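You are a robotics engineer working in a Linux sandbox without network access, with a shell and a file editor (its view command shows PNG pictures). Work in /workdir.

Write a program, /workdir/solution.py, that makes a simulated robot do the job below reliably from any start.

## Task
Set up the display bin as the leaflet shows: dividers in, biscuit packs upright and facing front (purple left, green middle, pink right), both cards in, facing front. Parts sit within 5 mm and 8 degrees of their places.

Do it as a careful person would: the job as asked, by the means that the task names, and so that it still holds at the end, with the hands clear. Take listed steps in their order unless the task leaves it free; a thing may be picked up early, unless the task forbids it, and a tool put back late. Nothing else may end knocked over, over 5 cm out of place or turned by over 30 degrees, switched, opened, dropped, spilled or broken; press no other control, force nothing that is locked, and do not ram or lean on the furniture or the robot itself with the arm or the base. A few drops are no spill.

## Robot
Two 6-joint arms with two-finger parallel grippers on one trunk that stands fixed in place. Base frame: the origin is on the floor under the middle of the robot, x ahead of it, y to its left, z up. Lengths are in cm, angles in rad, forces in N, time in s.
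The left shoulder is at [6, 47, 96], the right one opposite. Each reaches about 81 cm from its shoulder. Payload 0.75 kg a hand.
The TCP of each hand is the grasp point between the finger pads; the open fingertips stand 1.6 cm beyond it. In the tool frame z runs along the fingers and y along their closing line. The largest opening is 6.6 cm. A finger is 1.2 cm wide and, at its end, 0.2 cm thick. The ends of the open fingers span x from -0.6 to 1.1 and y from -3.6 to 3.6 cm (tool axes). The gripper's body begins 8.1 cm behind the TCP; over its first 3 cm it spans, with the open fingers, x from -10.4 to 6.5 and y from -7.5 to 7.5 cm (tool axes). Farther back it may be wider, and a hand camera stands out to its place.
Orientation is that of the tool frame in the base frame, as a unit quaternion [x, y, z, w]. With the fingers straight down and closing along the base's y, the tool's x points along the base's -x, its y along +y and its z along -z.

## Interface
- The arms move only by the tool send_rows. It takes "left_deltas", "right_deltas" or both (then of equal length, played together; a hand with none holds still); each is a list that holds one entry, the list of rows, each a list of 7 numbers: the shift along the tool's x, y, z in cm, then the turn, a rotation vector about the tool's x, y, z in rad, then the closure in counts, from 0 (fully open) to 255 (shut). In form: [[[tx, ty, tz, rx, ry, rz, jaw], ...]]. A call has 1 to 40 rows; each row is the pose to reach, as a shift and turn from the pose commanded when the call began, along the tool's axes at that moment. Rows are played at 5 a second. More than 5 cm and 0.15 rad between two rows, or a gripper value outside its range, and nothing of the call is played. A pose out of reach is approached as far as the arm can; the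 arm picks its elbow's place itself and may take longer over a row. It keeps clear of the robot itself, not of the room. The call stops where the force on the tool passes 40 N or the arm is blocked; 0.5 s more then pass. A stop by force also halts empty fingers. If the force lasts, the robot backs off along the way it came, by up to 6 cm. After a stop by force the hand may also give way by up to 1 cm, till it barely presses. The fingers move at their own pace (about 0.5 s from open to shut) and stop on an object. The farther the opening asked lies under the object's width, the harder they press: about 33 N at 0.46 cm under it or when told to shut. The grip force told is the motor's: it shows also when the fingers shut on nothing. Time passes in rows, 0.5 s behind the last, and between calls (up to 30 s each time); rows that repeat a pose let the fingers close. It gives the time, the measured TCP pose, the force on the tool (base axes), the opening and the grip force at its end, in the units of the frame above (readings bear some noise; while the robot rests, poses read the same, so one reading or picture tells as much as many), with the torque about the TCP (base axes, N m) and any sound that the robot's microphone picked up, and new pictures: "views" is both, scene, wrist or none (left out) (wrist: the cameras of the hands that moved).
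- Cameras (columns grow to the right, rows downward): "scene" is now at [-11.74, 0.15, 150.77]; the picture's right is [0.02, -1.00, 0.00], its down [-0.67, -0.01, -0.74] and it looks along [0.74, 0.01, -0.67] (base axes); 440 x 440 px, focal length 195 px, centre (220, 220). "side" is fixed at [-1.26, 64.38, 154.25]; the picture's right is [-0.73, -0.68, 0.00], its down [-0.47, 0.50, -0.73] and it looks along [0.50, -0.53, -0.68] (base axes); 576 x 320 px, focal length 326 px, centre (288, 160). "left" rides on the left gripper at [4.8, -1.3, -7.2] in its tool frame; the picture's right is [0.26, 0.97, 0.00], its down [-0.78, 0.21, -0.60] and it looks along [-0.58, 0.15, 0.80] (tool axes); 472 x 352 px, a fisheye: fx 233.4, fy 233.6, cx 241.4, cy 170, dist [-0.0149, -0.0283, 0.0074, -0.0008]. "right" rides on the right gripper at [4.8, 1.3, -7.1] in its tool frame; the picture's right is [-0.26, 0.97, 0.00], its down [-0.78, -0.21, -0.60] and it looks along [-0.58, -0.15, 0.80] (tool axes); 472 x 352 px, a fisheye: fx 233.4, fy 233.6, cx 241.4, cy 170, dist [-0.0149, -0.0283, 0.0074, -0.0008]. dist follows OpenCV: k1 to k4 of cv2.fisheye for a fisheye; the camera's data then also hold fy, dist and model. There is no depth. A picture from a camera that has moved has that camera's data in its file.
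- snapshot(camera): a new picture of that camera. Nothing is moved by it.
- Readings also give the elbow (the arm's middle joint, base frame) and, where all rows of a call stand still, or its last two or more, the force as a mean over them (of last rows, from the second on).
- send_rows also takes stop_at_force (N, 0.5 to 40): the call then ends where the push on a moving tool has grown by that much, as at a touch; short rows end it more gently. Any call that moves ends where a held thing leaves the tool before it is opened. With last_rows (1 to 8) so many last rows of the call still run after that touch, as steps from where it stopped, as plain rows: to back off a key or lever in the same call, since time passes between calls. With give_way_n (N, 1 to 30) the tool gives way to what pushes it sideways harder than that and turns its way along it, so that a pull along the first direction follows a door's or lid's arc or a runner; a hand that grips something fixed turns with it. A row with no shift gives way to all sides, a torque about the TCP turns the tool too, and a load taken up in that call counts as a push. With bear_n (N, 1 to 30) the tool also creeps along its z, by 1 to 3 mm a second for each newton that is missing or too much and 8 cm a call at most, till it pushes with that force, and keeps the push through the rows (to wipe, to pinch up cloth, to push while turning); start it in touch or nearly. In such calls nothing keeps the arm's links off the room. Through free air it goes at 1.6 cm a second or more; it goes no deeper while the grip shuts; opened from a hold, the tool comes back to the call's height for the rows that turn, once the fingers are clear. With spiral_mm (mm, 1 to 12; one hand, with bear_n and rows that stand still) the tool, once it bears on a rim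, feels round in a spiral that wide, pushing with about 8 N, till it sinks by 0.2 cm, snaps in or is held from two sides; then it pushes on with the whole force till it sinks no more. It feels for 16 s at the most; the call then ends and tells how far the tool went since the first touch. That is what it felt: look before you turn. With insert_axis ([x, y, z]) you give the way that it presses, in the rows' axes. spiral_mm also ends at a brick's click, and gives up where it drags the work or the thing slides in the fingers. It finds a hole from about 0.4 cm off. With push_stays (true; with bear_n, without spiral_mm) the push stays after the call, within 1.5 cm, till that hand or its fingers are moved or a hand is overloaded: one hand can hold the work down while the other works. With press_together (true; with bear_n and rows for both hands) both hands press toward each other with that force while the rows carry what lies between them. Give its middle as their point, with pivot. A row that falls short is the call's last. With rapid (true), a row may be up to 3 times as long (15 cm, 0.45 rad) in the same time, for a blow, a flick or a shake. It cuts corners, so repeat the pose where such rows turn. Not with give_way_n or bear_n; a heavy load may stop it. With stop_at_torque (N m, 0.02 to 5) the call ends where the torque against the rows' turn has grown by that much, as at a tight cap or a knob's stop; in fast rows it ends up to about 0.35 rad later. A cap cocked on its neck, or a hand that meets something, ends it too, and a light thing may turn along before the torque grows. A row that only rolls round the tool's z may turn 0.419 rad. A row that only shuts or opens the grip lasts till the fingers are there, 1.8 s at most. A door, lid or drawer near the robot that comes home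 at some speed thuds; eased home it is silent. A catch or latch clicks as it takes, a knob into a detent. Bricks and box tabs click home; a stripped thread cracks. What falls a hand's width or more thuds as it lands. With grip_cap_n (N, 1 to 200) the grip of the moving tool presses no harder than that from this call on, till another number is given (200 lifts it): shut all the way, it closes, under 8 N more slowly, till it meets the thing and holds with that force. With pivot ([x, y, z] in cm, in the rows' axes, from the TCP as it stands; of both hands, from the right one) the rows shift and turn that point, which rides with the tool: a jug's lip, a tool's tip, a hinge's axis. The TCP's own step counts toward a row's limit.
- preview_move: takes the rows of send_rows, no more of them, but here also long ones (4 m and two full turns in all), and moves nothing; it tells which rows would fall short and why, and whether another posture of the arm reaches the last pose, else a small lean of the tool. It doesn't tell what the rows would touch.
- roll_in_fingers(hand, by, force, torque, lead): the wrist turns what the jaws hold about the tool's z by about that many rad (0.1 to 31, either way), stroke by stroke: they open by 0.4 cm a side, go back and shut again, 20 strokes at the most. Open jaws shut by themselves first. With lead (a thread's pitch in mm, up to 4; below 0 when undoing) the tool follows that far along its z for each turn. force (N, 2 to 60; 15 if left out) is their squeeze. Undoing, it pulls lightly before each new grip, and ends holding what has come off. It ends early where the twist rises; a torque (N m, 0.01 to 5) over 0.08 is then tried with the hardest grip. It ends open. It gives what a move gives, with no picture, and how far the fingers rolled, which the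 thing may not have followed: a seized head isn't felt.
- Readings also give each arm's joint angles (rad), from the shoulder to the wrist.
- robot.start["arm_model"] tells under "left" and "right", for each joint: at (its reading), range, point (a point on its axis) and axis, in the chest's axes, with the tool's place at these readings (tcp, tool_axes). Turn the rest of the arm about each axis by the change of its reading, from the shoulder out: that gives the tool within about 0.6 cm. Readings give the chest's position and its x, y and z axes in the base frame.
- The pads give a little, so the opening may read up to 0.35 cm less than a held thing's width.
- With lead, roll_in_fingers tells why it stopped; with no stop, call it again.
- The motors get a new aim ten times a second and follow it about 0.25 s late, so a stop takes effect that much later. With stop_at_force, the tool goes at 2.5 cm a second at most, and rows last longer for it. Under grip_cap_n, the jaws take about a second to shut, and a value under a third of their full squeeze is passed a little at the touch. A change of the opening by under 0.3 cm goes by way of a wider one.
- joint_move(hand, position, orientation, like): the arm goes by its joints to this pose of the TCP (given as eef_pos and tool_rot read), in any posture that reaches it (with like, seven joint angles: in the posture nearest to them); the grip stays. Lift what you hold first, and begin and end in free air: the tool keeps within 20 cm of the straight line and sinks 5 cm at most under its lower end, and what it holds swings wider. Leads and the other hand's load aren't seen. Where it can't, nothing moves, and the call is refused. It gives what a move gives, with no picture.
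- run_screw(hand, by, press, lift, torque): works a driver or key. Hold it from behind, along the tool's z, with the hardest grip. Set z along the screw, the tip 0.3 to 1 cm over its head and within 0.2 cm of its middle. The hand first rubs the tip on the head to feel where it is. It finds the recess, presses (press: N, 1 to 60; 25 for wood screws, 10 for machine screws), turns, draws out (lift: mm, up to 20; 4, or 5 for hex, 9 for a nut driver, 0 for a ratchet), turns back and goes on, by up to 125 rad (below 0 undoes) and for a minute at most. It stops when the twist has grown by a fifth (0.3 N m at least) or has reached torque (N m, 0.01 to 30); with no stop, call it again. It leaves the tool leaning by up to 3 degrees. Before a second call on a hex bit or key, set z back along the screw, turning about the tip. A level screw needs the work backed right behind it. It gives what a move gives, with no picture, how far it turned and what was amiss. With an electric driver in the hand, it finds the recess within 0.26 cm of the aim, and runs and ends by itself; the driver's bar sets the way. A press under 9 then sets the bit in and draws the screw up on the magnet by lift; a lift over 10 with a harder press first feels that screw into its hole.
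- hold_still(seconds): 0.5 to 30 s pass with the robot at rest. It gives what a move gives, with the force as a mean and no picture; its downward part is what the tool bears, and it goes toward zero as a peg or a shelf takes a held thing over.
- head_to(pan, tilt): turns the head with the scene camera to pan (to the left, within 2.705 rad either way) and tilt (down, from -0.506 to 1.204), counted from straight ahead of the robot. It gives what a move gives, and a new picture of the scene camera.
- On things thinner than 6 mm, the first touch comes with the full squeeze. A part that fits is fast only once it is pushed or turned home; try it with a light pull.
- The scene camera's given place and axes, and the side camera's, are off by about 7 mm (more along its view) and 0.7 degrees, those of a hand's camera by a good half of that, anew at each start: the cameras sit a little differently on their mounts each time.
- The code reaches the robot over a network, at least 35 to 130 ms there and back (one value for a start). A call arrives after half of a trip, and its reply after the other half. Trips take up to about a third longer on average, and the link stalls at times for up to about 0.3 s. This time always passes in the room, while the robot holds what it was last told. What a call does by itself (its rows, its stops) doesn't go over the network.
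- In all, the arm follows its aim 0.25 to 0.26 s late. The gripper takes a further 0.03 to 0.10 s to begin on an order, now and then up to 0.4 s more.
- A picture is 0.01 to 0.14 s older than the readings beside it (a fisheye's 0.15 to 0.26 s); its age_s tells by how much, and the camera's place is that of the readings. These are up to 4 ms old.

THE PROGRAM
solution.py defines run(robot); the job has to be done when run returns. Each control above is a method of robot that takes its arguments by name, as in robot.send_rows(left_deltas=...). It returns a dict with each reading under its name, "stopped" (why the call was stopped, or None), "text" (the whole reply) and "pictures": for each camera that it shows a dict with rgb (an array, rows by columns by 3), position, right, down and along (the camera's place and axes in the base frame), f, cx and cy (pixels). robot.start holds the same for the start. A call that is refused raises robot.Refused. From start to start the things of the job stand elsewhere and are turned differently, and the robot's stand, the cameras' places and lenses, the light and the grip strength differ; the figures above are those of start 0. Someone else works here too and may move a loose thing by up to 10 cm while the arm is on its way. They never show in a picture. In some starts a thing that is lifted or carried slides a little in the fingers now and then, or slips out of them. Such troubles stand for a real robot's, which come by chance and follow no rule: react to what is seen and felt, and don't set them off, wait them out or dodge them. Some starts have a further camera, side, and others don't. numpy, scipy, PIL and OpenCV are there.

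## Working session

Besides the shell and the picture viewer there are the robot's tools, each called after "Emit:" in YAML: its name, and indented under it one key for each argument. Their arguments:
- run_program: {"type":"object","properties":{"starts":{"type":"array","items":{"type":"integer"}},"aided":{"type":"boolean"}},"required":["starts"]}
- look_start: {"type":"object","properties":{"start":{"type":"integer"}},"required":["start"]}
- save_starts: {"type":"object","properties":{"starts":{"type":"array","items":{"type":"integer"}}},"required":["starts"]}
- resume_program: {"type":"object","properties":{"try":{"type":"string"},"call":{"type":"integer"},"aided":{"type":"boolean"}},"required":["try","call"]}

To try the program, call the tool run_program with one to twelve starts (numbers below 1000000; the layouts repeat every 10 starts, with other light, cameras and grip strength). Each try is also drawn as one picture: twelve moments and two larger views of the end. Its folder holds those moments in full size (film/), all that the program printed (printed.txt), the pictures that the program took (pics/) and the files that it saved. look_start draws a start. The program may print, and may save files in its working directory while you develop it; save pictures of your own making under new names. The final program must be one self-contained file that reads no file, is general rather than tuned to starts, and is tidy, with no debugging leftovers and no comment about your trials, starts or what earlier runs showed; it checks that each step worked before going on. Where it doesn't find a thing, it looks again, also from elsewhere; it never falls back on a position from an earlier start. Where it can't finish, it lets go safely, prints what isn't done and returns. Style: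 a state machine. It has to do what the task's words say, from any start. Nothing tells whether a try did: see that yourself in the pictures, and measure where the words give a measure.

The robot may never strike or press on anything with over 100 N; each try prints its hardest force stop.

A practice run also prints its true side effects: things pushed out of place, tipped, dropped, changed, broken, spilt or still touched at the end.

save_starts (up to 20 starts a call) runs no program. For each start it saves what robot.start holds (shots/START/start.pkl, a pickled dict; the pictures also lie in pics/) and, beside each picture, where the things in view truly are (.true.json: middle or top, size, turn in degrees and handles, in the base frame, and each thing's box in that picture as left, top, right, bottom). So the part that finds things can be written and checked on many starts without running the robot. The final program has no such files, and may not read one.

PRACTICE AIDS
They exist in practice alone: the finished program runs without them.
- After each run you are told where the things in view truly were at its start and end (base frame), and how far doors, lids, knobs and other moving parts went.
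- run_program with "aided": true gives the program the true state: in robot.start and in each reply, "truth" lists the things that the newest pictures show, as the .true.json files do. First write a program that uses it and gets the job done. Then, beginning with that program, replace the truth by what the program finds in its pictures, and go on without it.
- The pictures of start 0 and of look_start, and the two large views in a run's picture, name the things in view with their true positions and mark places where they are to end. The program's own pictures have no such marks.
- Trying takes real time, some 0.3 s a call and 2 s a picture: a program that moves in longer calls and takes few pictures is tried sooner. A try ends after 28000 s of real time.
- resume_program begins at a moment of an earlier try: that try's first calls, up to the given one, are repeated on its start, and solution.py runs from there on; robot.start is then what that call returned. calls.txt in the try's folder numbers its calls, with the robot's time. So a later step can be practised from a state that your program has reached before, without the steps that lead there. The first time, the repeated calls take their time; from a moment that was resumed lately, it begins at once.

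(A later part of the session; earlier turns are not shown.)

Emit:
resume_program:
  try: "063_start1105"
  call: 594
  aided: true

```text
start 1105: the program ran to its end; ended at 1122 s after 3 calls; force stops 0; side effects: none; picture: runs/072_start1105/film.png
truly, at the start (base frame, cm): bin divider middle [65.7, -36.3, 77.6], turned -98.0 degrees; bin divider middle [68.7, -36.7, 77.6], turned -98.0 degrees; price ticket middle [62.6, -35.9, 77.0], turned -98.0 degrees; header card middle [71.7, -37.1, 78.2], turned -98.0 degrees; blueberry biscuit pack middle [66.0, -53.1, 75.0], turned 118.0 degrees; blueberry biscuit pack middle [35.5, 9.8, 75.0], turned -62.0 degrees; blueberry biscuit pack middle [63.5, 28.0, 75.0], turned -92.0 degrees; blueberry biscuit pack middle [32.7, -31.2, 75.0], turned -129.0 degrees; blueberry biscuit pack middle [45.7, 15.6, 75.0], turned -75.0 degrees; matcha biscuit pack middle [51.7, -36.8, 75.0], turned -76.0 degrees; matcha biscuit pack middle [55.5, 21.0, 75.0], turned -94.0 degrees; matcha biscuit pack middle [53.3, -53.9, 75.0], turned -56.0 degrees; matcha biscuit pack middle [52.4, 34.7, 75.0], turned -81.0 degrees; matcha biscuit pack middle [64.6, 41.6, 75.0], turned -96.0 degrees; strawberry biscuit pack middle [43.3, 28.7, 75.0], turned -92.0 degrees; strawberry biscuit pack middle [45.6, -25.3, 75.0], turned -90.0 degrees
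truly, at the end (base frame, cm): bin divider middle [47.6, -0.9, 77.5], turned -179.0 degrees; bin divider middle [47.8, -9.7, 77.5], turned -179.0 degrees; price ticket middle [57.9, -35.7, 77.0], turned -100.0 degrees; header card middle [67.3, -37.3, 78.2], turned -100.0 degrees; blueberry biscuit pack middle [41.0, 3.4, 77.3], turned -89.0 degrees; blueberry biscuit pack middle [44.3, 3.1, 77.3], turned -89.0 degrees; blueberry biscuit pack middle [50.7, 3.4, 77.3], turned -89.0 degrees; blueberry biscuit pack middle [53.8, 3.4, 77.3], turned -89.0 degrees; blueberry biscuit pack middle [47.4, 3.4, 77.3], turned -89.0 degrees; matcha biscuit pack middle [41.1, -38.7, 75.0], turned -91.0 degrees; matcha biscuit pack middle [54.0, -5.2, 77.3], turned -89.0 degrees; matcha biscuit pack middle [47.6, -5.3, 77.3], turned -89.0 degrees; matcha biscuit pack middle [51.1, -5.0, 77.2], turned -89.0 degrees; matcha biscuit pack middle [64.6, 41.6, 75.0], turned -96.0 degrees; strawberry biscuit pack middle [43.3, 28.7, 75.0], turned -92.0 degrees; strawberry biscuit pack middle [45.6, -25.3, 75.0], turned -90.0 degrees
variant 7
down [(47.6, -5.3, 77.8, 89), (50.8, -4.9, 77.3, 91)] [90, 88, 88, 90, 90] 2.04 [48.05, -4.26, 80.95] t1118.3
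open 0.2 [(47.6, -5.3, 77.3, 90), (51.1, -5.0, 77.2, 70)] [90, 88, 88, 90, 90] 2.48 [48.04, -4.33, 81.01] t1119.7
up [(47.6, -5.3, 77.3, 90), (51.1, -5.0, 77.2, 70)] [90, 88, 88, 90, 90] 2.37 [47.91, -4.44, 86.96] t1122.0
```

Emit:
resume_program:
  try: "063_start1105"
  call: 594
  aided: true

```text
start 1105: the program ran to its end; ended at 1122 s after 3 calls; force stops 0; side effects: none; picture: runs/073_start1105/film.png
truly, at the start (base frame, cm): bin divider middle [65.7, -36.3, 77.6], turned -98.0 degrees; bin divider middle [68.7, -36.7, 77.6], turned -98.0 degrees; price ticket middle [62.6, -35.9, 77.0], turned -98.0 degrees; header card middle [71.7, -37.1, 78.2], turned -98.0 degrees; blueberry biscuit pack middle [66.0, -53.1, 75.0], turned 118.0 degrees; blueberry biscuit pack middle [35.5, 9.8, 75.0], turned -62.0 degrees; blueberry biscuit pack middle [63.5, 28.0, 75.0], turned -92.0 degrees; blueberry biscuit pack middle [32.7, -31.2, 75.0], turned -129.0 degrees; blueberry biscuit pack middle [45.7, 15.6, 75.0], turned -75.0 degrees; matcha biscuit pack middle [51.7, -36.8, 75.0], turned -76.0 degrees; matcha biscuit pack middle [55.5, 21.0, 75.0], turned -94.0 degrees; matcha biscuit pack middle [53.3, -53.9, 75.0], turned -56.0 degrees; matcha biscuit pack middle [52.4, 34.7, 75.0], turned -81.0 degrees; matcha biscuit pack middle [64.6, 41.6, 75.0], turned -96.0 degrees; strawberry biscuit pack middle [43.3, 28.7, 75.0], turned -92.0 degrees; strawberry biscuit pack middle [45.6, -25.3, 75.0], turned -90.0 degrees
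truly, at the end (base frame, cm): bin divider middle [47.6, -0.9, 77.5], turned -179.0 degrees; bin divider middle [47.8, -9.7, 77.5], turned -179.0 degrees; price ticket middle [57.9, -35.7, 77.0], turned -100.0 degrees; header card middle [67.3, -37.3, 78.2], turned -100.0 degrees; blueberry biscuit pack middle [41.0, 3.4, 77.3], turned -89.0 degrees; blueberry biscuit pack middle [44.3, 3.1, 77.3], turned -89.0 degrees; blueberry biscuit pack middle [50.7, 3.4, 77.3], turned -89.0 degrees; blueberry biscuit pack middle [53.8, 3.4, 77.3], turned -89.0 degrees; blueberry biscuit pack middle [47.4, 3.4, 77.3], turned -89.0 degrees; matcha biscuit pack middle [41.1, -38.7, 75.0], turned -91.0 degrees; matcha biscuit pack middle [54.0, -5.2, 77.3], turned -89.0 degrees; matcha biscuit pack middle [47.7, -5.3, 77.3], turned -89.0 degrees; matcha biscuit pack middle [50.9, -5.0, 77.3], turned -89.0 degrees; matcha biscuit pack middle [64.6, 41.6, 75.0], turned -96.0 degrees; strawberry biscuit pack middle [43.3, 28.7, 75.0], turned -92.0 degrees; strawberry biscuit pack middle [45.6, -25.3, 75.0], turned -90.0 degrees
variant 8
down [(47.6, -5.3, 77.8, 89), (50.8, -4.9, 77.3, 91)] [90, 88, 88, 90, 90] 2.04 [48.05, -4.26, 80.9] t1118.2
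open 0.1 [(47.6, -5.3, 77.3, 87), (50.9, -5.0, 77.3, 84)] [90, 88, 88, 90, 90] 2.18 [48.15, -4.39, 81.03] t1119.5
up [(47.7, -5.3, 77.3, 86), (50.9, -5.0, 77.3, 84)] [90, 88, 88, 90, 90] 2.18 [47.97, -4.45, 86.93] t1121.8
```

```bash
cd /workdir && ls src && wc -l src/* && cat ed.py && cat t81.py
```

```text
a_geom.py
b_arm.py
c_vision.py
d_shapes.py
e_world.py
f_room.py
g_work.py
h_job.py
   149 src/a_geom.py
   257 src/b_arm.py
   268 src/c_vision.py
   389 src/d_shapes.py
   178 src/e_world.py
   479 src/f_room.py
   668 src/g_work.py
   473 src/h_job.py
  2861 total
import glob
def path(f): return glob.glob('/workdir/src/'+f+'*')[0] if '/' not in f else f
def sub(f,a,b,n=1):
    f=path(f); s=open(f).read(); assert a in s,(f,a); open(f,'w').write(s.replace(a,b,n))
def between(f,a,b,new):
    """replaces from the start of a up to (not including) b"""
    f=path(f); s=open(f).read(); i=s.index(a); j=s.index(b,i+1) if b else len(s); open(f,'w').write(s[:i]+new+s[j:])
"""display fit with and without packs"""
from show import *
g={}; load_src(g); globals().update({k:v for k,v in g.items() if k[0]!='_'})
out=[]
for run in sys.argv[1:]:
    r=Run(run); st=r.states(); ins=[c for c,s in st if s in('insert','find_bin','return_bin')]
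    for c in ins:
        job=r.job(c,g,state=[s for cc,s in st if cc==c and s in('insert','find_bin','return_bin')][0]); room=job.room
        if len(room.placed)<16: continue
        end=min(cc for cc,s in st if cc>c) if any(cc>c for cc,s in st) else 9999
        vs=[v for v in r.log['views'] if c<v['n']<=end]
        for v in vs:
            arm=getattr(room,v['side'])
            if arm.held: continue
            f=[f for f in r.log['fits'] if f['n']==v['n'] and f['kind']=='bin']
            if not f or f[0]['count']<15: continue
            oq=[x for x in r.log['notes'] if x[0]<v['n'] and x[1]==arm.partner.side][-1]; arm.partner.q=oq[6]
            if arm.partner.held: arm.partner.held.pose=arm.partner.pose@arm.partner.held.grasp
            arm.error=v['error']; V=r.view(v['n'],g,arm); V.shade(PLATFORM); P=f[0]['guess']; room.bin.pose=P; room.follow_bin()
            line='%s %d n%d bin %.2f/%d'%(run[-4:],v['n'],len(room.placed),f[0]['score'],f[0]['count'])
            for kinds in (PLATES,{**PLATES,**FLAVOURS}):
                pl={p:t for p,t in room.placed.items() if p.kind in kinds}
                shape=group_shape([('bin',np.eye(4))]+[(p.kind,p.seat) for p in pl]); sc=room.screens(arm,pl.values()); sig=spread([1.5,1.5,.15],[.4,.4,6])
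                F=[Fit(shape,[V],P@shift(d),sig,(9,6,5,5),[sc]) for d in (0,-1.2,1.2,3.2)]
                line+=' | '+' '.join('%d/%d@%+.1f'%(x.hits,x.count,(inv(P)@x.pose)[0,3]) for x in F)
            print(line,flush=True)
```

```bash
cd /workdir && cat src/g_work.py
```

```text
# ---------------------------------------------------------------- grips and pushes

TIP = np.array([0.3, 0, 1.62])
FINE_FINGERS, SHUT_HAND = fingers(0.0, finger_skin(0.1)), np.r_[HAND_SKIN, fingers(0.0)]
PACK_SQUEEZE, PLATE_SQUEEZE, EDGE_SQUEEZE = 8.0, 25.0, 6.0
# By how much the fingers open wider than a part that they are about to pinch.
PLAY = 1.7
# The lean, in degrees, that a plate is given in its groove to bring the hand nearer, and how far its top then comes.
TIPPED, TIPPING = -4, 1.1
# How a part that is pinched by its faces may have slid in the fingers.
IN_PLANE = spread([0.8, 0.8, 0.12], [0.7, 0.7, 8])
# The same for a part that is held by its top and bottom edges, which may also droop.
BY_EDGES = spread([0.8, 0.3, 0.8], [3, 14, 5])
# How far, in cm and degrees, the loose bin may slide while a part goes into it.
NUDGED = (0.15, 0.3)
# Poses in which a part may pass from one hand to the other, the usual one first.
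MEETINGS = [shift(27.5, 0, 90) @ turn("y", 30) @ UPRIGHT] + [
    shift(x, 0, z) @ turn("z", yaw) @ turn("y", pitch) @ turn("x", roll) @ UPRIGHT for x, z in ((27.5, 90), (31, 97))
    for yaw, pitch, roll in grid(range(-180, 180, 30), range(-90, 91, 15), range(-180, 180, 30))]
# How far the bin is drawn from its home to be filled, and how far from it it may be left. It is not moved back for
# less, since standing packs tip over when it slides.
DRAWN, ASTRAY = 4.35, 4.85
# How near the empty bin may come to free the table behind it.
NEAREST_X = 33.0


def side_grip(sign, tilt, offset, depth=0.75, askew=0):
    """The tool in the frame of a lying part that it grips by the top and bottom edges, at its left or right end."""
    depth = (depth - 0.45 * abs(np.sin(np.radians(tilt)))) / np.cos(np.radians(tilt))
    return (turn("z", 90 - 90 * sign) @ shift(-offset) @ turn("z", askew) @ turn("y", 180 - tilt)
            @ shift(-TIP[0], 0, depth - TIP[2]))


def top_grip(sign, tilt, along, height):
    """The tool in the frame of an upright part that it pinches from above, leaning to the part's left or right."""
    c, s = np.cos(np.radians(tilt)), np.sin(np.radians(tilt))
    x, z = np.array([-sign * c, -s, 0]), np.array([sign * s, -c, 0])
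    return frame(np.stack([x, np.cross(z, x), z], 1), [-sign * along, height, 0]) @ shift(*-TIP)


def passing_grips(arm):
    """Grips on a lying pack that leave its top edge free for the other hand."""
    return [side_grip(arm.sign, tilt, 2.0) for tilt in (20, 12, 28)]


SQUARE_GRIPS = [side_grip(sign, tilt, offset)
                for tilt, offset in ((10, 0.5), (0, 0), (20, 1.5), (30, 2), (40, 2.3), (48, 2.9)) for sign in (1, -1)]
SHIFTING_GRIPS = SQUARE_GRIPS + [side_grip(sign, 48, 2.9, askew=askew)
                                 for askew in (5, -5, 10, -10) for sign in (1, -1)]
# Only the stiff dividers are taken by their edges; a card would buckle.
EDGE_GRIPS = [side_grip(sign, tilt, offset, 0.3)
              for offset in (0, 2, 4.5, 7) for tilt in (5, 20, 35, 45) for sign in (1, -1)]


def setting_grips(kind, arm):
    """Pinches at a part's top edge with which to set it into the bin, best first."""
    length, height, _ = BOXES[kind][1]
    if kind in FLAVOURS:
        pinches = [(33, 0.3, 1.0), (36, 0.4, 1.2), (33, 1.0, 1.0), *grid((24, 12), (0.3, 1.0), [1.0])]
        return [top_grip(sign, *pinch) for sign in (arm.sign, -arm.sign) for pinch in pinches]
    pinches = [*grid((0, 0.2, 0.4), (15, 22, 29, 35))] + [(0.4, 42), (0.6, 42), (0.6, 47)] * (kind == "header")
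    return [top_grip(sign, tilt, along * length, height - 1.8) for along, tilt in pinches for sign in (1, -1)]


def stray_grips(plate):
    """All ways to take a fallen plate, in the frame that it lies in; better ones first."""
    length, height, _ = plate.half
    sides = ((0, height, length), (180, height, length), (90, length, height), (-90, length, height))
    deep, shallow = ([turn("z", edge) @ top_grip(sign, tilt, along * span, extent - depth)
                      for along, tilt in grid((0, 0.5, -0.5), (15, 35, -15, 0, 25, 45))
                      for edge, extent, span in sides for sign in (1, -1)] for depth in (1.9, 1.2))
    return deep + ([] if plate.kind in CARDS else EDGE_GRIPS) + shallow


def holding_grips(kind):
    """Pinches at a part's ends and bottom edge, by which to hold it while the other hand takes a new grip."""
    length, height, _ = BOXES[kind][1]
    return [turn("z", edge) @ top_grip(sign, tilt, 0, extent - 2.1) for tilt in (0, 25, -25)
            for edge, extent in ((90, length), (-90, length), (180, height)) for sign in (1, -1)]


def hands_apart(kind, held, taken):
    """Whether one hand has room to pinch a part that the other holds, both grips given in the part's frame."""
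    _, height, thickness = BOXES[kind][1]
    holder, taker = finger_bodies(2 * (thickness if abs(held[2, 1]) > 0.7 else height) + 0.8), inv(held) @ taken
    tips, body = carry(taker, np.r_[fingers(2 * thickness), fingers(2 * thickness + PLAY)]), carry(taker, HAND_SKIN)
    return holder.clearance(tips) > 0.15 and min(holder.clearance(body), HAND_BODY.clearance(np.r_[tips, body])) > 0.8


def opening_for(grip):
    """How wide the fingers open to take a lying pack or a fallen plate."""
    return WIDEST if abs(grip[2, 1]) < 0.7 else 0.3 + PLAY


def leeway(arm, pose, opening, clutter):
    """How many cm there are to spare, in reach and in room, when the hand comes down to a pose."""
    reach = min(arm.reserve(pose), arm.reserve(raised(pose, 7)))
    if reach < -3:
        return reach
    body, tips = (clutter.clearance(carry(pose, points)) for points in (HAND_SKIN, fingers(opening)))
    return min(reach, body - 0.5, 2 * tips + 0.4)


def handiest(arm, pose, grips, clutter):
    """The most that any of the grips on a lying part leaves to spare, and that grip; earlier ones are preferred."""
    spare = [min(leeway(arm, pose @ grip, opening_for(grip), clutter), 1.0) - i * min(0.02, 0.4 / len(grips))
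             for i, grip in enumerate(grips)]
    return max(spare), grips[np.argmax(spare)]


def box_faces(half, top, corner):
    """The upright faces of a box: the middle of the top edge, the way inward and the half length to push on."""
    return [(np.array([-x * half[0], -y * half[1], top]), np.array([x, y, 0]), abs(y * half[0] + x * half[1]) - corner)
            for x, y in ((1, 0), (-1, 0), (0, 1), (0, -1))]


def pusher(arm, point, inward, depth, swing, clutter):
    """The pose at which the shut fingers reach below a point on a top edge and touch there, or None.

    They point away from the shoulder, or so many degrees aside, and stand as upright as reach and room allow.
    """
    x, y, _ = point - arm.shoulder
    best, most = None, 0
    for tilt in range(12, 56, 4 if swing else 2):
        lean = turn("z", np.degrees(np.arctan2(y, x)) + swing) @ turn("y", 180 - tilt)
        tips = carry(lean, FINE_FINGERS)
        top = tips[:, 2].min() + min(depth, 1.7 * np.tan(np.radians(78 - tilt)))
        low = tips[tips[:, 2] < top]
        lead = low[low @ inward > (low @ inward).max() - 0.05].mean(0)
        pose = shift(*(point - [lead[0], lead[1], top])) @ lean
        if arm.reserve(pose) > most and clutter.clearance(carry(pose, SHUT_HAND)) > -0.2:
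            best, most = pose, arm.reserve(pose)
        if most > 1.3:
            break
    return best


def strokes(pose, faces, radius):
    """The pushes on a thing's faces, each as the point pushed, the way inward and the poses that the thing passes.

    The thing turns by the push's lever over the square of the radius at which it rests on the table.
    """
    level = flat(*pose[:3, 3], heading(pose))
    for (middle, inward, half), part, angle in itertools.product(faces, np.linspace(-1, 1, 7), (-20, 0, 20)):
        point, way = middle + part * half * np.cross([0, 0, 1], inward), carry(turn("z", angle), inward)
        lever = np.cross(point, way)[2]
        cm = 0.7 * radius / np.hypot(radius, lever)
        half_turn = turn("z", np.degrees(lever / radius ** 2) * cm / 2)
        move = level @ half_turn @ shift(*way * cm) @ half_turn @ inv(level)
        poses = list(itertools.accumulate([move] * 10, lambda at, step: step @ at, initial=pose))
        for count in (1, 2, 4, 5, 6, 8, 10):
            yield point, inward, poses[:count + 1]


def plan_push(arm, pose, faces, radius, depth, cost, clutter, body=Solids(), lag=0):
    """The hand's path for the push that lowers the cost of a thing's pose most, and the poses of the thing.

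    The fingers keep clear of the clutter, and of the body, which moves with the thing. A heavy thing lags some poses.
    """
    options = [(cost(poses[-1 - lag]) + 0.03 * len(poses), *touch, poses)
               for *touch, poses in strokes(pose, faces, radius)]
    now = cost(pose)
    options = sorted((option for option in options if option[0] < now - 0.1), key=lambda option: option[0])
    for swing, (_, point, inward, poses) in itertools.product((0, 70, -70, 120, -120, 180), options):
        path = []
        for at in [pose @ shift(*-0.5 * inward), *poses]:
            reach = depth if path else min(depth, 1.0)
            path.append(pusher(arm, carry(at, point), at[:3, :3] @ inward, reach, swing, clutter + body.at(at)))
            if path[-1] is None:
                break
        else:
            return path, poses
    return None, None


# ---------------------------------------------------------------- the hands' work


class Work:
    """What the hands do. Every step is checked, and raises Trouble where it did not work."""

    def __init__(self, room):
        self.room = room
        # By how many cm the part in work is aimed to the front of its place.
        self.trim = 0.0

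    def hold(self, arm, thing):
        thing.grasp, arm.held = inv(arm.pose) @ thing.pose, thing

    def fits(self, arm, width):
        return abs(arm.width - width) < (0.5 if width > 1 else 0.2)

    def close(self, arm, width, force):
        arm.grip(0, force)
        if not self.fits(arm, width):
            raise Trouble(f"the {arm.side} fingers shut to {arm.width:.2f} cm, not to {width:.2f}")

    def check_hold(self, arm):
        if not self.fits(arm, arm.held.width):
            raise Trouble(f"the {arm.side} hand has lost its hold, the fingers stand at {arm.width:.2f} cm")

    def get_clear(self, arm):
        """Lets go of anything that is not meant to be held, and draws the hand back into free air."""
        room, other = self.room, arm.partner
        arm.note(room.robot.hold_still(seconds=0.5))
        if arm.held and not self.fits(arm, arm.held.width):
            room.lead, arm.held = arm.held.pose, None
        if not arm.held and arm.opening < arm.width - 0.1:
            arm.grip(min(arm.width + 0.8, WIDEST))
        if room.obstacles(arm).clearance(arm.skin(arm.q)) < 1.0:
            arm.goal = arm.q
            ways = [arm.over(arm.pose, 8), arm.pose @ shift(z=-5)]
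            near_other = (other.body() + solids_of([other.held])).clearance(arm.skin(arm.q)) < 2.0
            if not arm.held and (near_other or arm.pose[2, 2] > -0.4):
                ways.reverse()
            arm.line(next((way for way in ways if arm.joints_for(way, 0.04) is not None), arm.pose), 1.0)
        if other.held:
            room.park(arm)

    def lower(self, arm, pose, step=0.8):
        arm.line(pose, step)
        for _ in range(3):
            if arm.pose[2, 3] > pose[2, 3] + 0.3:
                arm.settle(pose, 0.3, tries=1)
        if arm.pose[2, 3] > pose[2, 3] + 0.5:
            raise Trouble(f"the {arm.side} hand met something on its way down")

    def measure_grasp(self, arm, views, sigma):
        """Finds how the held thing lies in the hand."""
        room, thing = self.room, arm.held
        self.check_hold(arm)
        reaches = (14, 9, 6, 5)
        fit = room.refit(thing, views, sigma, reaches)
        if fit.score < 0.75:
            pivot = shift(*carry(inv(thing.grasp), TIP)[:2])
            swings = pivot @ slides(1.6, 0.4, 60) @ inv(pivot)
            starts = seek(thing.shape, views, thing.pose, swings, 0.25, room.screens(views[0].arm, [thing]))
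            swung = room.refit(thing, views, sigma, reaches[1:], starts)
            fit = swung if swung.hits > 1.3 * fit.hits else fit
        print("  grasp %.2f/%d" % (fit.score, fit.count), (to_six(inv(thing.pose) @ fit.pose) * [10, 10, 10, 57, 57, 57]).round(1), arm.width)
        if fit.score < 0.55 or fit.hits < 12:
            room.shunned.append(views[0].eye)
            raise Trouble(f"the {thing.kind} part does not show in the {arm.side} hand")
        thing.pose = fit.pose
        room.read_card(thing, views[0])
        self.hold(arm, thing)
        if apart(fit.pose, thing.pose)[1] > 90:
            raise Trouble(f"the {thing.kind} card is the other way round")

    def face_of(self, pose, watcher):
        """The side from which a watcher sees the face, or the back, of a part at this pose."""
        return pose[:3, 2] * np.sign(pose[:3, 2] @ [-1, watcher.sign, 0.5]) + [-0.3, 0.3 * watcher.sign, 0.9]

    def inspect(self, arm):
        """Measures the grasp with the hand's own camera where that faces the part, and else with the other hand's."""
        room, thing, watcher = self.room, arm.held, arm.partner
        self.check_hold(arm)
        if thing.by_edges:
            self.measure_grasp(arm, [room.look(arm)], BY_EDGES)
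        else:
            view = room.look_at(watcher, thing.pose[:3, 3], self.face_of(thing.pose, watcher), 24, [(thing, IN_PLANE)])
            self.measure_grasp(arm, [view], IN_PLANE)

    # ------------------------------------------------------------ from hand to hand

    def passes(self, giver, grips):
        """Those of the grips with which the other hand can take the held part, each with a pose to do it in."""
        taker, kind, held = giver.partner, giver.held.kind, inv(giver.held.grasp)
        fixed = self.room.clutter() + self.room.top

        def reserve(arm, pose):
            return min(arm.reserve(pose), arm.reserve(pose @ shift(z=-6)), 8)

        def clear(arm, q, other, at):
            return (q is not None and at is not None
                    and (fixed + FOREARM_BODY.at(other.links(at)[1])).clearance(arm.skin(q)) > 1.5)

        for grip in filter(lambda grip: hands_apart(kind, held, grip), grips):
            for poses in (MEETINGS[:1], MEETINGS[1:]):
                poses = [pose for pose in poses if reserve(giver, pose @ held) > 2 and reserve(taker, pose @ grip) > 2]
                poses.sort(key=lambda pose: -min(reserve(giver, pose @ held), reserve(taker, pose @ grip)))
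                for pose in poses[:20]:
                    mine = giver.joints_for(pose @ held)
                    theirs = [taker.joints_for(pose @ grip @ shift(z=cm)) for cm in (0, -6)]
                    if all(clear(giver, mine, taker, q) and clear(taker, q, giver, mine) for q in theirs):
                        yield grip, pose
                        break

    def hand_over(self, giver, grip, meeting):
< truncated lines 290-377 >
...or x, y in grid(range(28, 52, 3), range(20, 50, 3))]
        spot = max(spots, key=lambda spot: min(arm.reserve(spot), clutter.clearance(carry(spot, points))))
        room.go(arm, raised(spot, 5))
        arm.line(spot, 0.8)
        arm.grip(WIDEST)
        room.lead, arm.held = thing.pose, None
        arm.line(raised(spot, 8))

    def push(self, arm, path):
        """Comes down beside a thing with shut fingers, pushes it along the path and rises again."""
        arm.opening = 0.0
        self.room.go(arm, arm.over(path[0], 5))
        arm.line(raised(path[0], 2))
        self.lower(arm, path[0], 0.6)
        arm.lines([*path[1:], path[-1], path[-1], raised(path[-2], 0.4), arm.over(path[-2], 5)], 0.8)

    def nudge(self, arm, part, cost):
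        """Gives a lying part the push that lowers its cost most, and finds it again. Returns whether there was one."""
        room, clutter = self.room, self.room.clutter([part]) + self.room.top
        if part.kind in FLAVOURS:
            faces, radius, depth, body = box_faces(PACK, 0.1, 1.0), 2.2, 0.65, Solids.box(-CORE, CORE)
        else:
            faces, radius, depth, body = box_faces(part.half, 0.15, 1.0), 0.8 * np.hypot(*part.half[:2]), 0.45, Solids()
        path, poses = plan_push(arm, part.lying, faces, radius, depth, cost, clutter, body)
        if not path:
            return False
        room.calibration.release(part)
        self.push(arm, path)
        print("push from", part.pose[:2, 3], "%.0f" % heading(part.pose), "expect", poses[-1][:2, 3], "%.0f" % heading(poses[-1]))
        part.pose, part.credit = poses[-1] @ part.flip, 1
        if part.kind in FLAVOURS:
            room.look_down_at(arm, part)
        else:
            room.strays.remove(part)
            room.lead = part.pose
            room.find_stray(part.kind, part.pose)
        return True

    # ------------------------------------------------------------ plates

    def pick_plate(self, arm, index, grip):
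        """Comes down over a plate however it leans in its groove, tips it toward the robot, and draws it out."""
        room = self.room
        plate = room.stock[index]
        tipped = room.rack.pose @ groove(index, (inv(room.rack.pose) @ plate.pose)[1, 3], TIPPED)
        goal = tipped @ grip
        over = shift(*(carry(plate.pose @ grip, TIP) - carry(goal, TIP))[:2]) @ goal
        crowded = any(abs(other - index) == 1 for other in room.stock)
        arm.opening = 2 * plate.half[2] + (PLAY if crowded else 2 * PLAY)
        room.go(arm, arm.over(over, 7))
        arm.line(raised(over, 2.6))
        arm.settle(raised(over, 2.6), 0.2, tries=3)
        self.lower(arm, over)
        arm.opening = 2 * plate.half[2] + 0.6
        arm.line(goal, 0.3)
        self.close(arm, 0.25, PLATE_SQUEEZE)
        del room.stock[index]
        plate.pose = arm.pose @ inv(grip)
        self.hold(arm, plate)
        arm.line(raised(goal, 2.2), 0.5)
        arm.line(arm.over(goal, 9))
        self.check_hold(arm)

    def straddle(self, arm, goal, spare):
        """Sets one finger down beside a lying plate and edges the plate over, till the other finger clears it too."""
        tip = shift(*TIP + [0, WIDEST / 2, 0])
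        rolled = tip @ turn("x", 6) @ inv(tip)
        start, end = goal @ shift(y=0.7 - spare), goal @ shift(y=-0.4 - spare)
        arm.line(start @ shift(z=-2.4) @ rolled)
        self.lower(arm, start @ rolled, 0.5)
        arm.lines([end @ rolled, end @ rolled, end, end, goal @ shift(y=-0.4)], 0.25)

    def pick_stray(self, arm, plate, grip):
        """Takes a fallen plate, by its faces or by its edges."""
        room, goal = self.room, plate.lying @ grip
        arm.opening = opening_for(grip)
        room.go(arm, arm.over(goal @ shift(z=-4), 1))
        room.strays.remove(plate)
        room.lead = plate.pose
        if arm.opening == WIDEST:
            self.straddle(arm, goal, WIDEST / 2 - plate.half[1])
            self.close(arm, 2 * plate.half[1] - 0.05, EDGE_SQUEEZE)
        else:
            arm.line(goal @ shift(z=-2.4))
            arm.settle(goal @ shift(z=-2.4), 0.2, tries=3)
            arm.line(goal, 0.6)
            self.close(arm, 0.25, PLATE_SQUEEZE)
        plate.pose = arm.pose @ inv(grip) @ plate.flip
        self.hold(arm, plate)
        arm.lines([raised(goal, 2), arm.over(goal, 10)], 0.8)
        self.check_hold(arm)

    # ------------------------------------------------------------ the bin

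    def seat(self, place):
        """The pose to aim a part at."""
        return self.room.bin.pose @ place.seat @ shift(z=self.trim)

    def goal(self, arm, place, cm):
        """The pose of the hand at which what it holds is this far over its place."""
        return raised(self.seat(place) @ inv(arm.held.grasp), cm)

    def aim_anew(self, place, pose):
        """After a card has gone down before or behind its holder, aims a little the other way."""
        ahead = (inv(self.seat(place)) @ pose)[2, 3]
        if place.kind in CARDS and abs(ahead) > 0.15:
            self.trim = np.clip(self.trim - 0.2 * np.sign(ahead), -0.5, 0.5)

    def watch(self, arm, place):
        """Measures the bin and the held thing with the other hand's camera; for a plate, with both."""
        room = self.room
        views = [room.look(each) for each in [arm.partner] + [arm] * (arm.held.kind in PLATES)]
        if not sum(room.bin in room.observe(view) for view in views):
            pose = room.sight_display(views[0], 0)
            if pose is None or apart(pose, room.bin.pose)[0] > 0.7:
                room.bin_in_doubt = True
                room.shunned.append(views[0].eye)
                raise Trouble("the bin is not where it was")
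        self.measure_grasp(arm, views[:1], IN_PLANE)
        self.check_grip(arm, place)

    def check_grip(self, arm, place):
        if not place.admits(inv(arm.held.grasp)) or arm.reserve(self.goal(arm, place, 0)) < -1.0:
            raise Trouble(f"the {place.name} has slid too far in the fingers")

    def line_up(self, arm, place, cm):
        """Brings the lower edge of the held thing to rest exactly over its place."""
        length, height, _ = BOXES[place.kind][1]
        corners = np.array([[-length, -height, 0], [length, -height, 0]])
        for _ in range(5):
            arm.line(self.goal(arm, place, cm), 0.8)
            arm.settle(self.goal(arm, place, cm), 0.1, carry(arm.held.grasp, corners))
            self.watch(arm, place)
            off = carry(inv(raised(self.seat(place), cm)) @ arm.held.pose, corners) - corners
            print("  off", off.ravel() * 10)
            if (np.abs(off) < ([0.18, 0.45, 0.15] if place.kind in PLATES else 0.35)).all():
                return
        raise Trouble(f"the {place.name} does not come to rest over its place")

    def dipping(self, arm, place, side, on):
        """The hand's poses while the corner away from a side dips in, is led on by so many cm, and the other follows."""
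        degrees, start, off, depth, back = (7, -0.7, 0.3, 1.4, 0.45) if place.kind in CARDS else (13, 0.4, 0.5, 2.1, 0)
        corner = shift(*arm.held.half * [-side, -1, 0])
        dip = corner @ turn("z", -degrees * side) @ inv(corner)
        away, close = (shift(cm * side, place.gates[-1] + start) for cm in (-off, on))
        stops = [away, away @ dip @ shift(z=-back), close @ dip @ shift(z=-back / 3),
                 close @ shift(0, -depth, -back / 3)]
        return [self.seat(place) @ stop @ inv(arm.held.grasp) for stop in stops for _ in range(2)]

    def ease_in(self, arm, place):
        """Dips one corner of a part in, brings it up to the side of its place, and lets the other corner follow.

        In an outer column that is the divider's side, if the arm's reach allows; a leaning divider is so eased aside.
        The ticket's corner is also led back against the bin's front wall, which is higher than the lip of its holder.
        """
        column = round(place.seat[1, 3] / (2 * SLOT))
        poses = self.dipping(arm, place, column, 0.1) if column else []
        if min(map(arm.reserve, poses), default=-1) < 0:
            poses = self.dipping(arm, place, -arm.sign, 0.4 if place.kind in CARDS else 0.35)
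        arm.lines(poses, 0.4)
        self.room.calibration.loosen(self.room.bin, *NUDGED)
        before = arm.held.grasp
        self.watch(arm, place)
        if apart(before, arm.held.grasp)[1] > 7:
            raise Trouble(f"the {place.name} has caught on a rim")

    def insert(self, arm, place):
        """Sets the held thing into its place, while the other hand's camera watches."""
        room, thing, watcher = self.room, arm.held, arm.partner
        seat = room.bin.pose @ place.seat
        if thing.kind in CARDS and thing.pose[0, 3] > room.bin.pose[0, 3] + 15:
            room.go(arm, shift(room.bin.pose[0, 3] + 5 - thing.pose[0, 3]) @ arm.pose)
        if thing.kind in PLATES:
            room.go(arm, arm.over(self.goal(arm, place, place.approach), 5))
            self.inspect(arm)
            self.check_grip(arm, place)
        room.go(arm, self.goal(arm, place, place.approach))
        arm.line(self.goal(arm, place, place.gates[0]))
        self.check_hold(arm)
        subjects = [(thing, IN_PLANE), (Thing(thing.kind, seat), IN_PLANE / 3), (room.bin, spread(0.05, 0.2))]
        room.aim_at(watcher, raised(seat, place.gates[0] / 2)[:3, 3], self.face_of(seat, watcher), 22, subjects)
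        for gate in place.gates:
            self.line_up(arm, place, gate)
        if thing.kind in ("divider", "header"):
            self.lower(arm, self.goal(arm, place, place.gates[-1] - 1.6), 0.5)
        else:
            self.ease_in(arm, place)
        self.lower(arm, self.goal(arm, place, 0.25 if thing.kind in FLAVOURS else 0), 0.6)
        self.check_hold(arm)
        if thing.kind in CARDS and abs((inv(self.seat(place)) @ thing.pose)[2, 3]) > 0.65:
            self.aim_anew(place, thing.pose)
            raise Trouble(f"the {place.name} has gone down beside its holder")
        arm.grip(arm.width + 0.6)
        arm.held, room.placed[place], room.shunned = None, thing, []
        room.follow_bin()
        arm.lines([raised(arm.pose, 3), arm.over(arm.pose, 6)], 1.0)
        self.check_seat(arm, place)
        self.trim = 0.0

    def check_seat(self, arm, place):
        """Looks at the part that a hand has just set in, and takes it out again if it does not sit in its place."""
        room, thing = self.room, self.room.placed[place]
        view = room.look(arm.partner)
        room.calibration.loosen(room.bin, *NUDGED)
        room.observe(view)
        fit = room.refit(thing, [view], spread(0.3, 4), (8, 5, 4))
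        if fit.score < 0.5:
            screens = room.screens(view.arm, [thing])
            starts = seek(thing.shape, [view], raised(thing.pose, 1.5), slides(2.0, 0.4, 30), 0.25, screens)
            fit = room.refit(thing, [view], spread(0.5, 6), (8, 5, 4), starts)
        cm, degrees = apart(thing.pose, fit.pose)
        print("placed", place.name, "%.2f/%d" % (fit.score, fit.count), (to_six(inv(thing.pose) @ fit.pose) * [10, 10, 10, 57, 57, 57]).round(1))
        if fit.score > 0.65 and (cm > 0.5 or degrees > 6):
            self.aim_anew(place, fit.pose)
            goal, width = fit.pose @ inv(thing.grasp), thing.width
            arm.line(raised(goal, 3))
            self.lower(arm, goal)
            self.close(arm, width, PACK_SQUEEZE if thing.kind in FLAVOURS else PLATE_SQUEEZE)
            thing.pose = fit.pose
            self.hold(arm, room.placed.pop(place))
            raise Trouble(f"the {place.name} did not sit in its place")

    def look_at_bin(self, arm, cm=2):
        """Finds the bin, up to so many cm from where it is thought; a large change is checked by a second look."""
        room = self.room
        for side in ((-0.6, 0.4, 1), (-0.2, 0.8, 1), (-1, 0.6, 0.8), (-0.6, 0, 1)):
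            for view in room.views_of(arm, carry(room.bin.pose, [-3, 3 * arm.sign, 2]), [side], 20 + cm):
                before = room.bin.pose
                pose = room.sight_display(view, cm) if room.placed else None
                if pose is not None:
                    room.move_bin(pose)
                if room.bin in room.observe(view) or pose is not None:
                    if apart(before, room.bin.pose)[0] < 1.5:
                        room.bin_in_doubt = False
                        return
                    cm = 2
                else:
                    cm = 10
                    room.calibration.release(room.bin)
        room.bin_in_doubt = True
        raise Trouble("the bin does not show")

    def pull_bin(self, goal):
        """Draws the bin along by one of its ribs, before there are packs in it."""
        room = self.room
        arm, way = room.nearer(goal), (inv(room.bin.pose) @ goal)[:2, 3]
        # A pinch in line with the bin's middle does not turn it.
        rib, room_aside = -1.5 * PITCH if way[0] < 1.5 else 1.5 * PITCH, 0 if room.placed else 2.8
        aside = np.clip(rib * way[0] * way[1] / (way[0] ** 2 + 0.1), -room_aside, room_aside)
        grip = shift(rib, aside) @ UPRIGHT @ top_grip(arm.sign, 18 if room.placed else 30, 0, 1.6)
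        arm.opening = 2 * RIB + 1.1
        room.go(arm, raised(room.bin.pose @ grip, 7))
        if room.bin not in room.observe(room.look(arm)):
            room.bin_in_doubt = True
            raise Trouble("the bin is not where it was")
        arm.line(raised(room.bin.pose @ grip, 2.5))
        self.lower(arm, room.bin.pose @ grip)
        self.close(arm, 1.1, 20)
        start = arm.pose
        arm.haul(goal @ inv(room.bin.pose) @ start)
        moved = arm.pose @ inv(start) @ room.bin.pose
        room.move_bin(flat(*moved[:2, 3], room.table, heading(moved)))
        arm.line(arm.pose)
        arm.grip(2 * RIB + 1.1)
        arm.line(raised(arm.pose, 7))
        self.look_at_bin(arm)

    def push_bin(self, cm):
        """Pushes the bin back by so many cm, with the tips of the open fingers at the foot of its front."""
        room = self.room
        arm = room.nearer(room.bin.pose)
        touch = room.bin.pose @ shift(-10.6, 0, 0.8) @ turn("y", 180 - 24) @ shift(0.15, 0, -TIP[2])
        back = room.bin.pose[:3, 0]
        arm.opening = WIDEST
        room.go(arm, raised(shift(*-0.8 * back) @ touch, 7))
        self.lower(arm, shift(*-0.7 * back) @ touch)
        arm.haul(shift(*cm * back) @ touch)
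        room.move_bin(room.bin.pose @ shift(cm))
        arm.line(shift(*-2 * back) @ arm.pose)
        arm.line(raised(arm.pose, 7))

    def look_at_rack(self):
        room = self.room
        arm = room.nearer(room.rack.pose)
        for toward, distance, cm in (((-1, -0.2, 0.9), 24, 5), ((-0.7, 0.3, 1), 32, 12), ((-0.7, -0.3, 1), 32, 12)):
            view = room.look_at(arm, carry(room.rack.pose, [0, 0, 3]), toward, distance)
            room.observe(view)
            if room.sight_rack([view], cm):
                return
        raise Trouble("the rack does not show")
```

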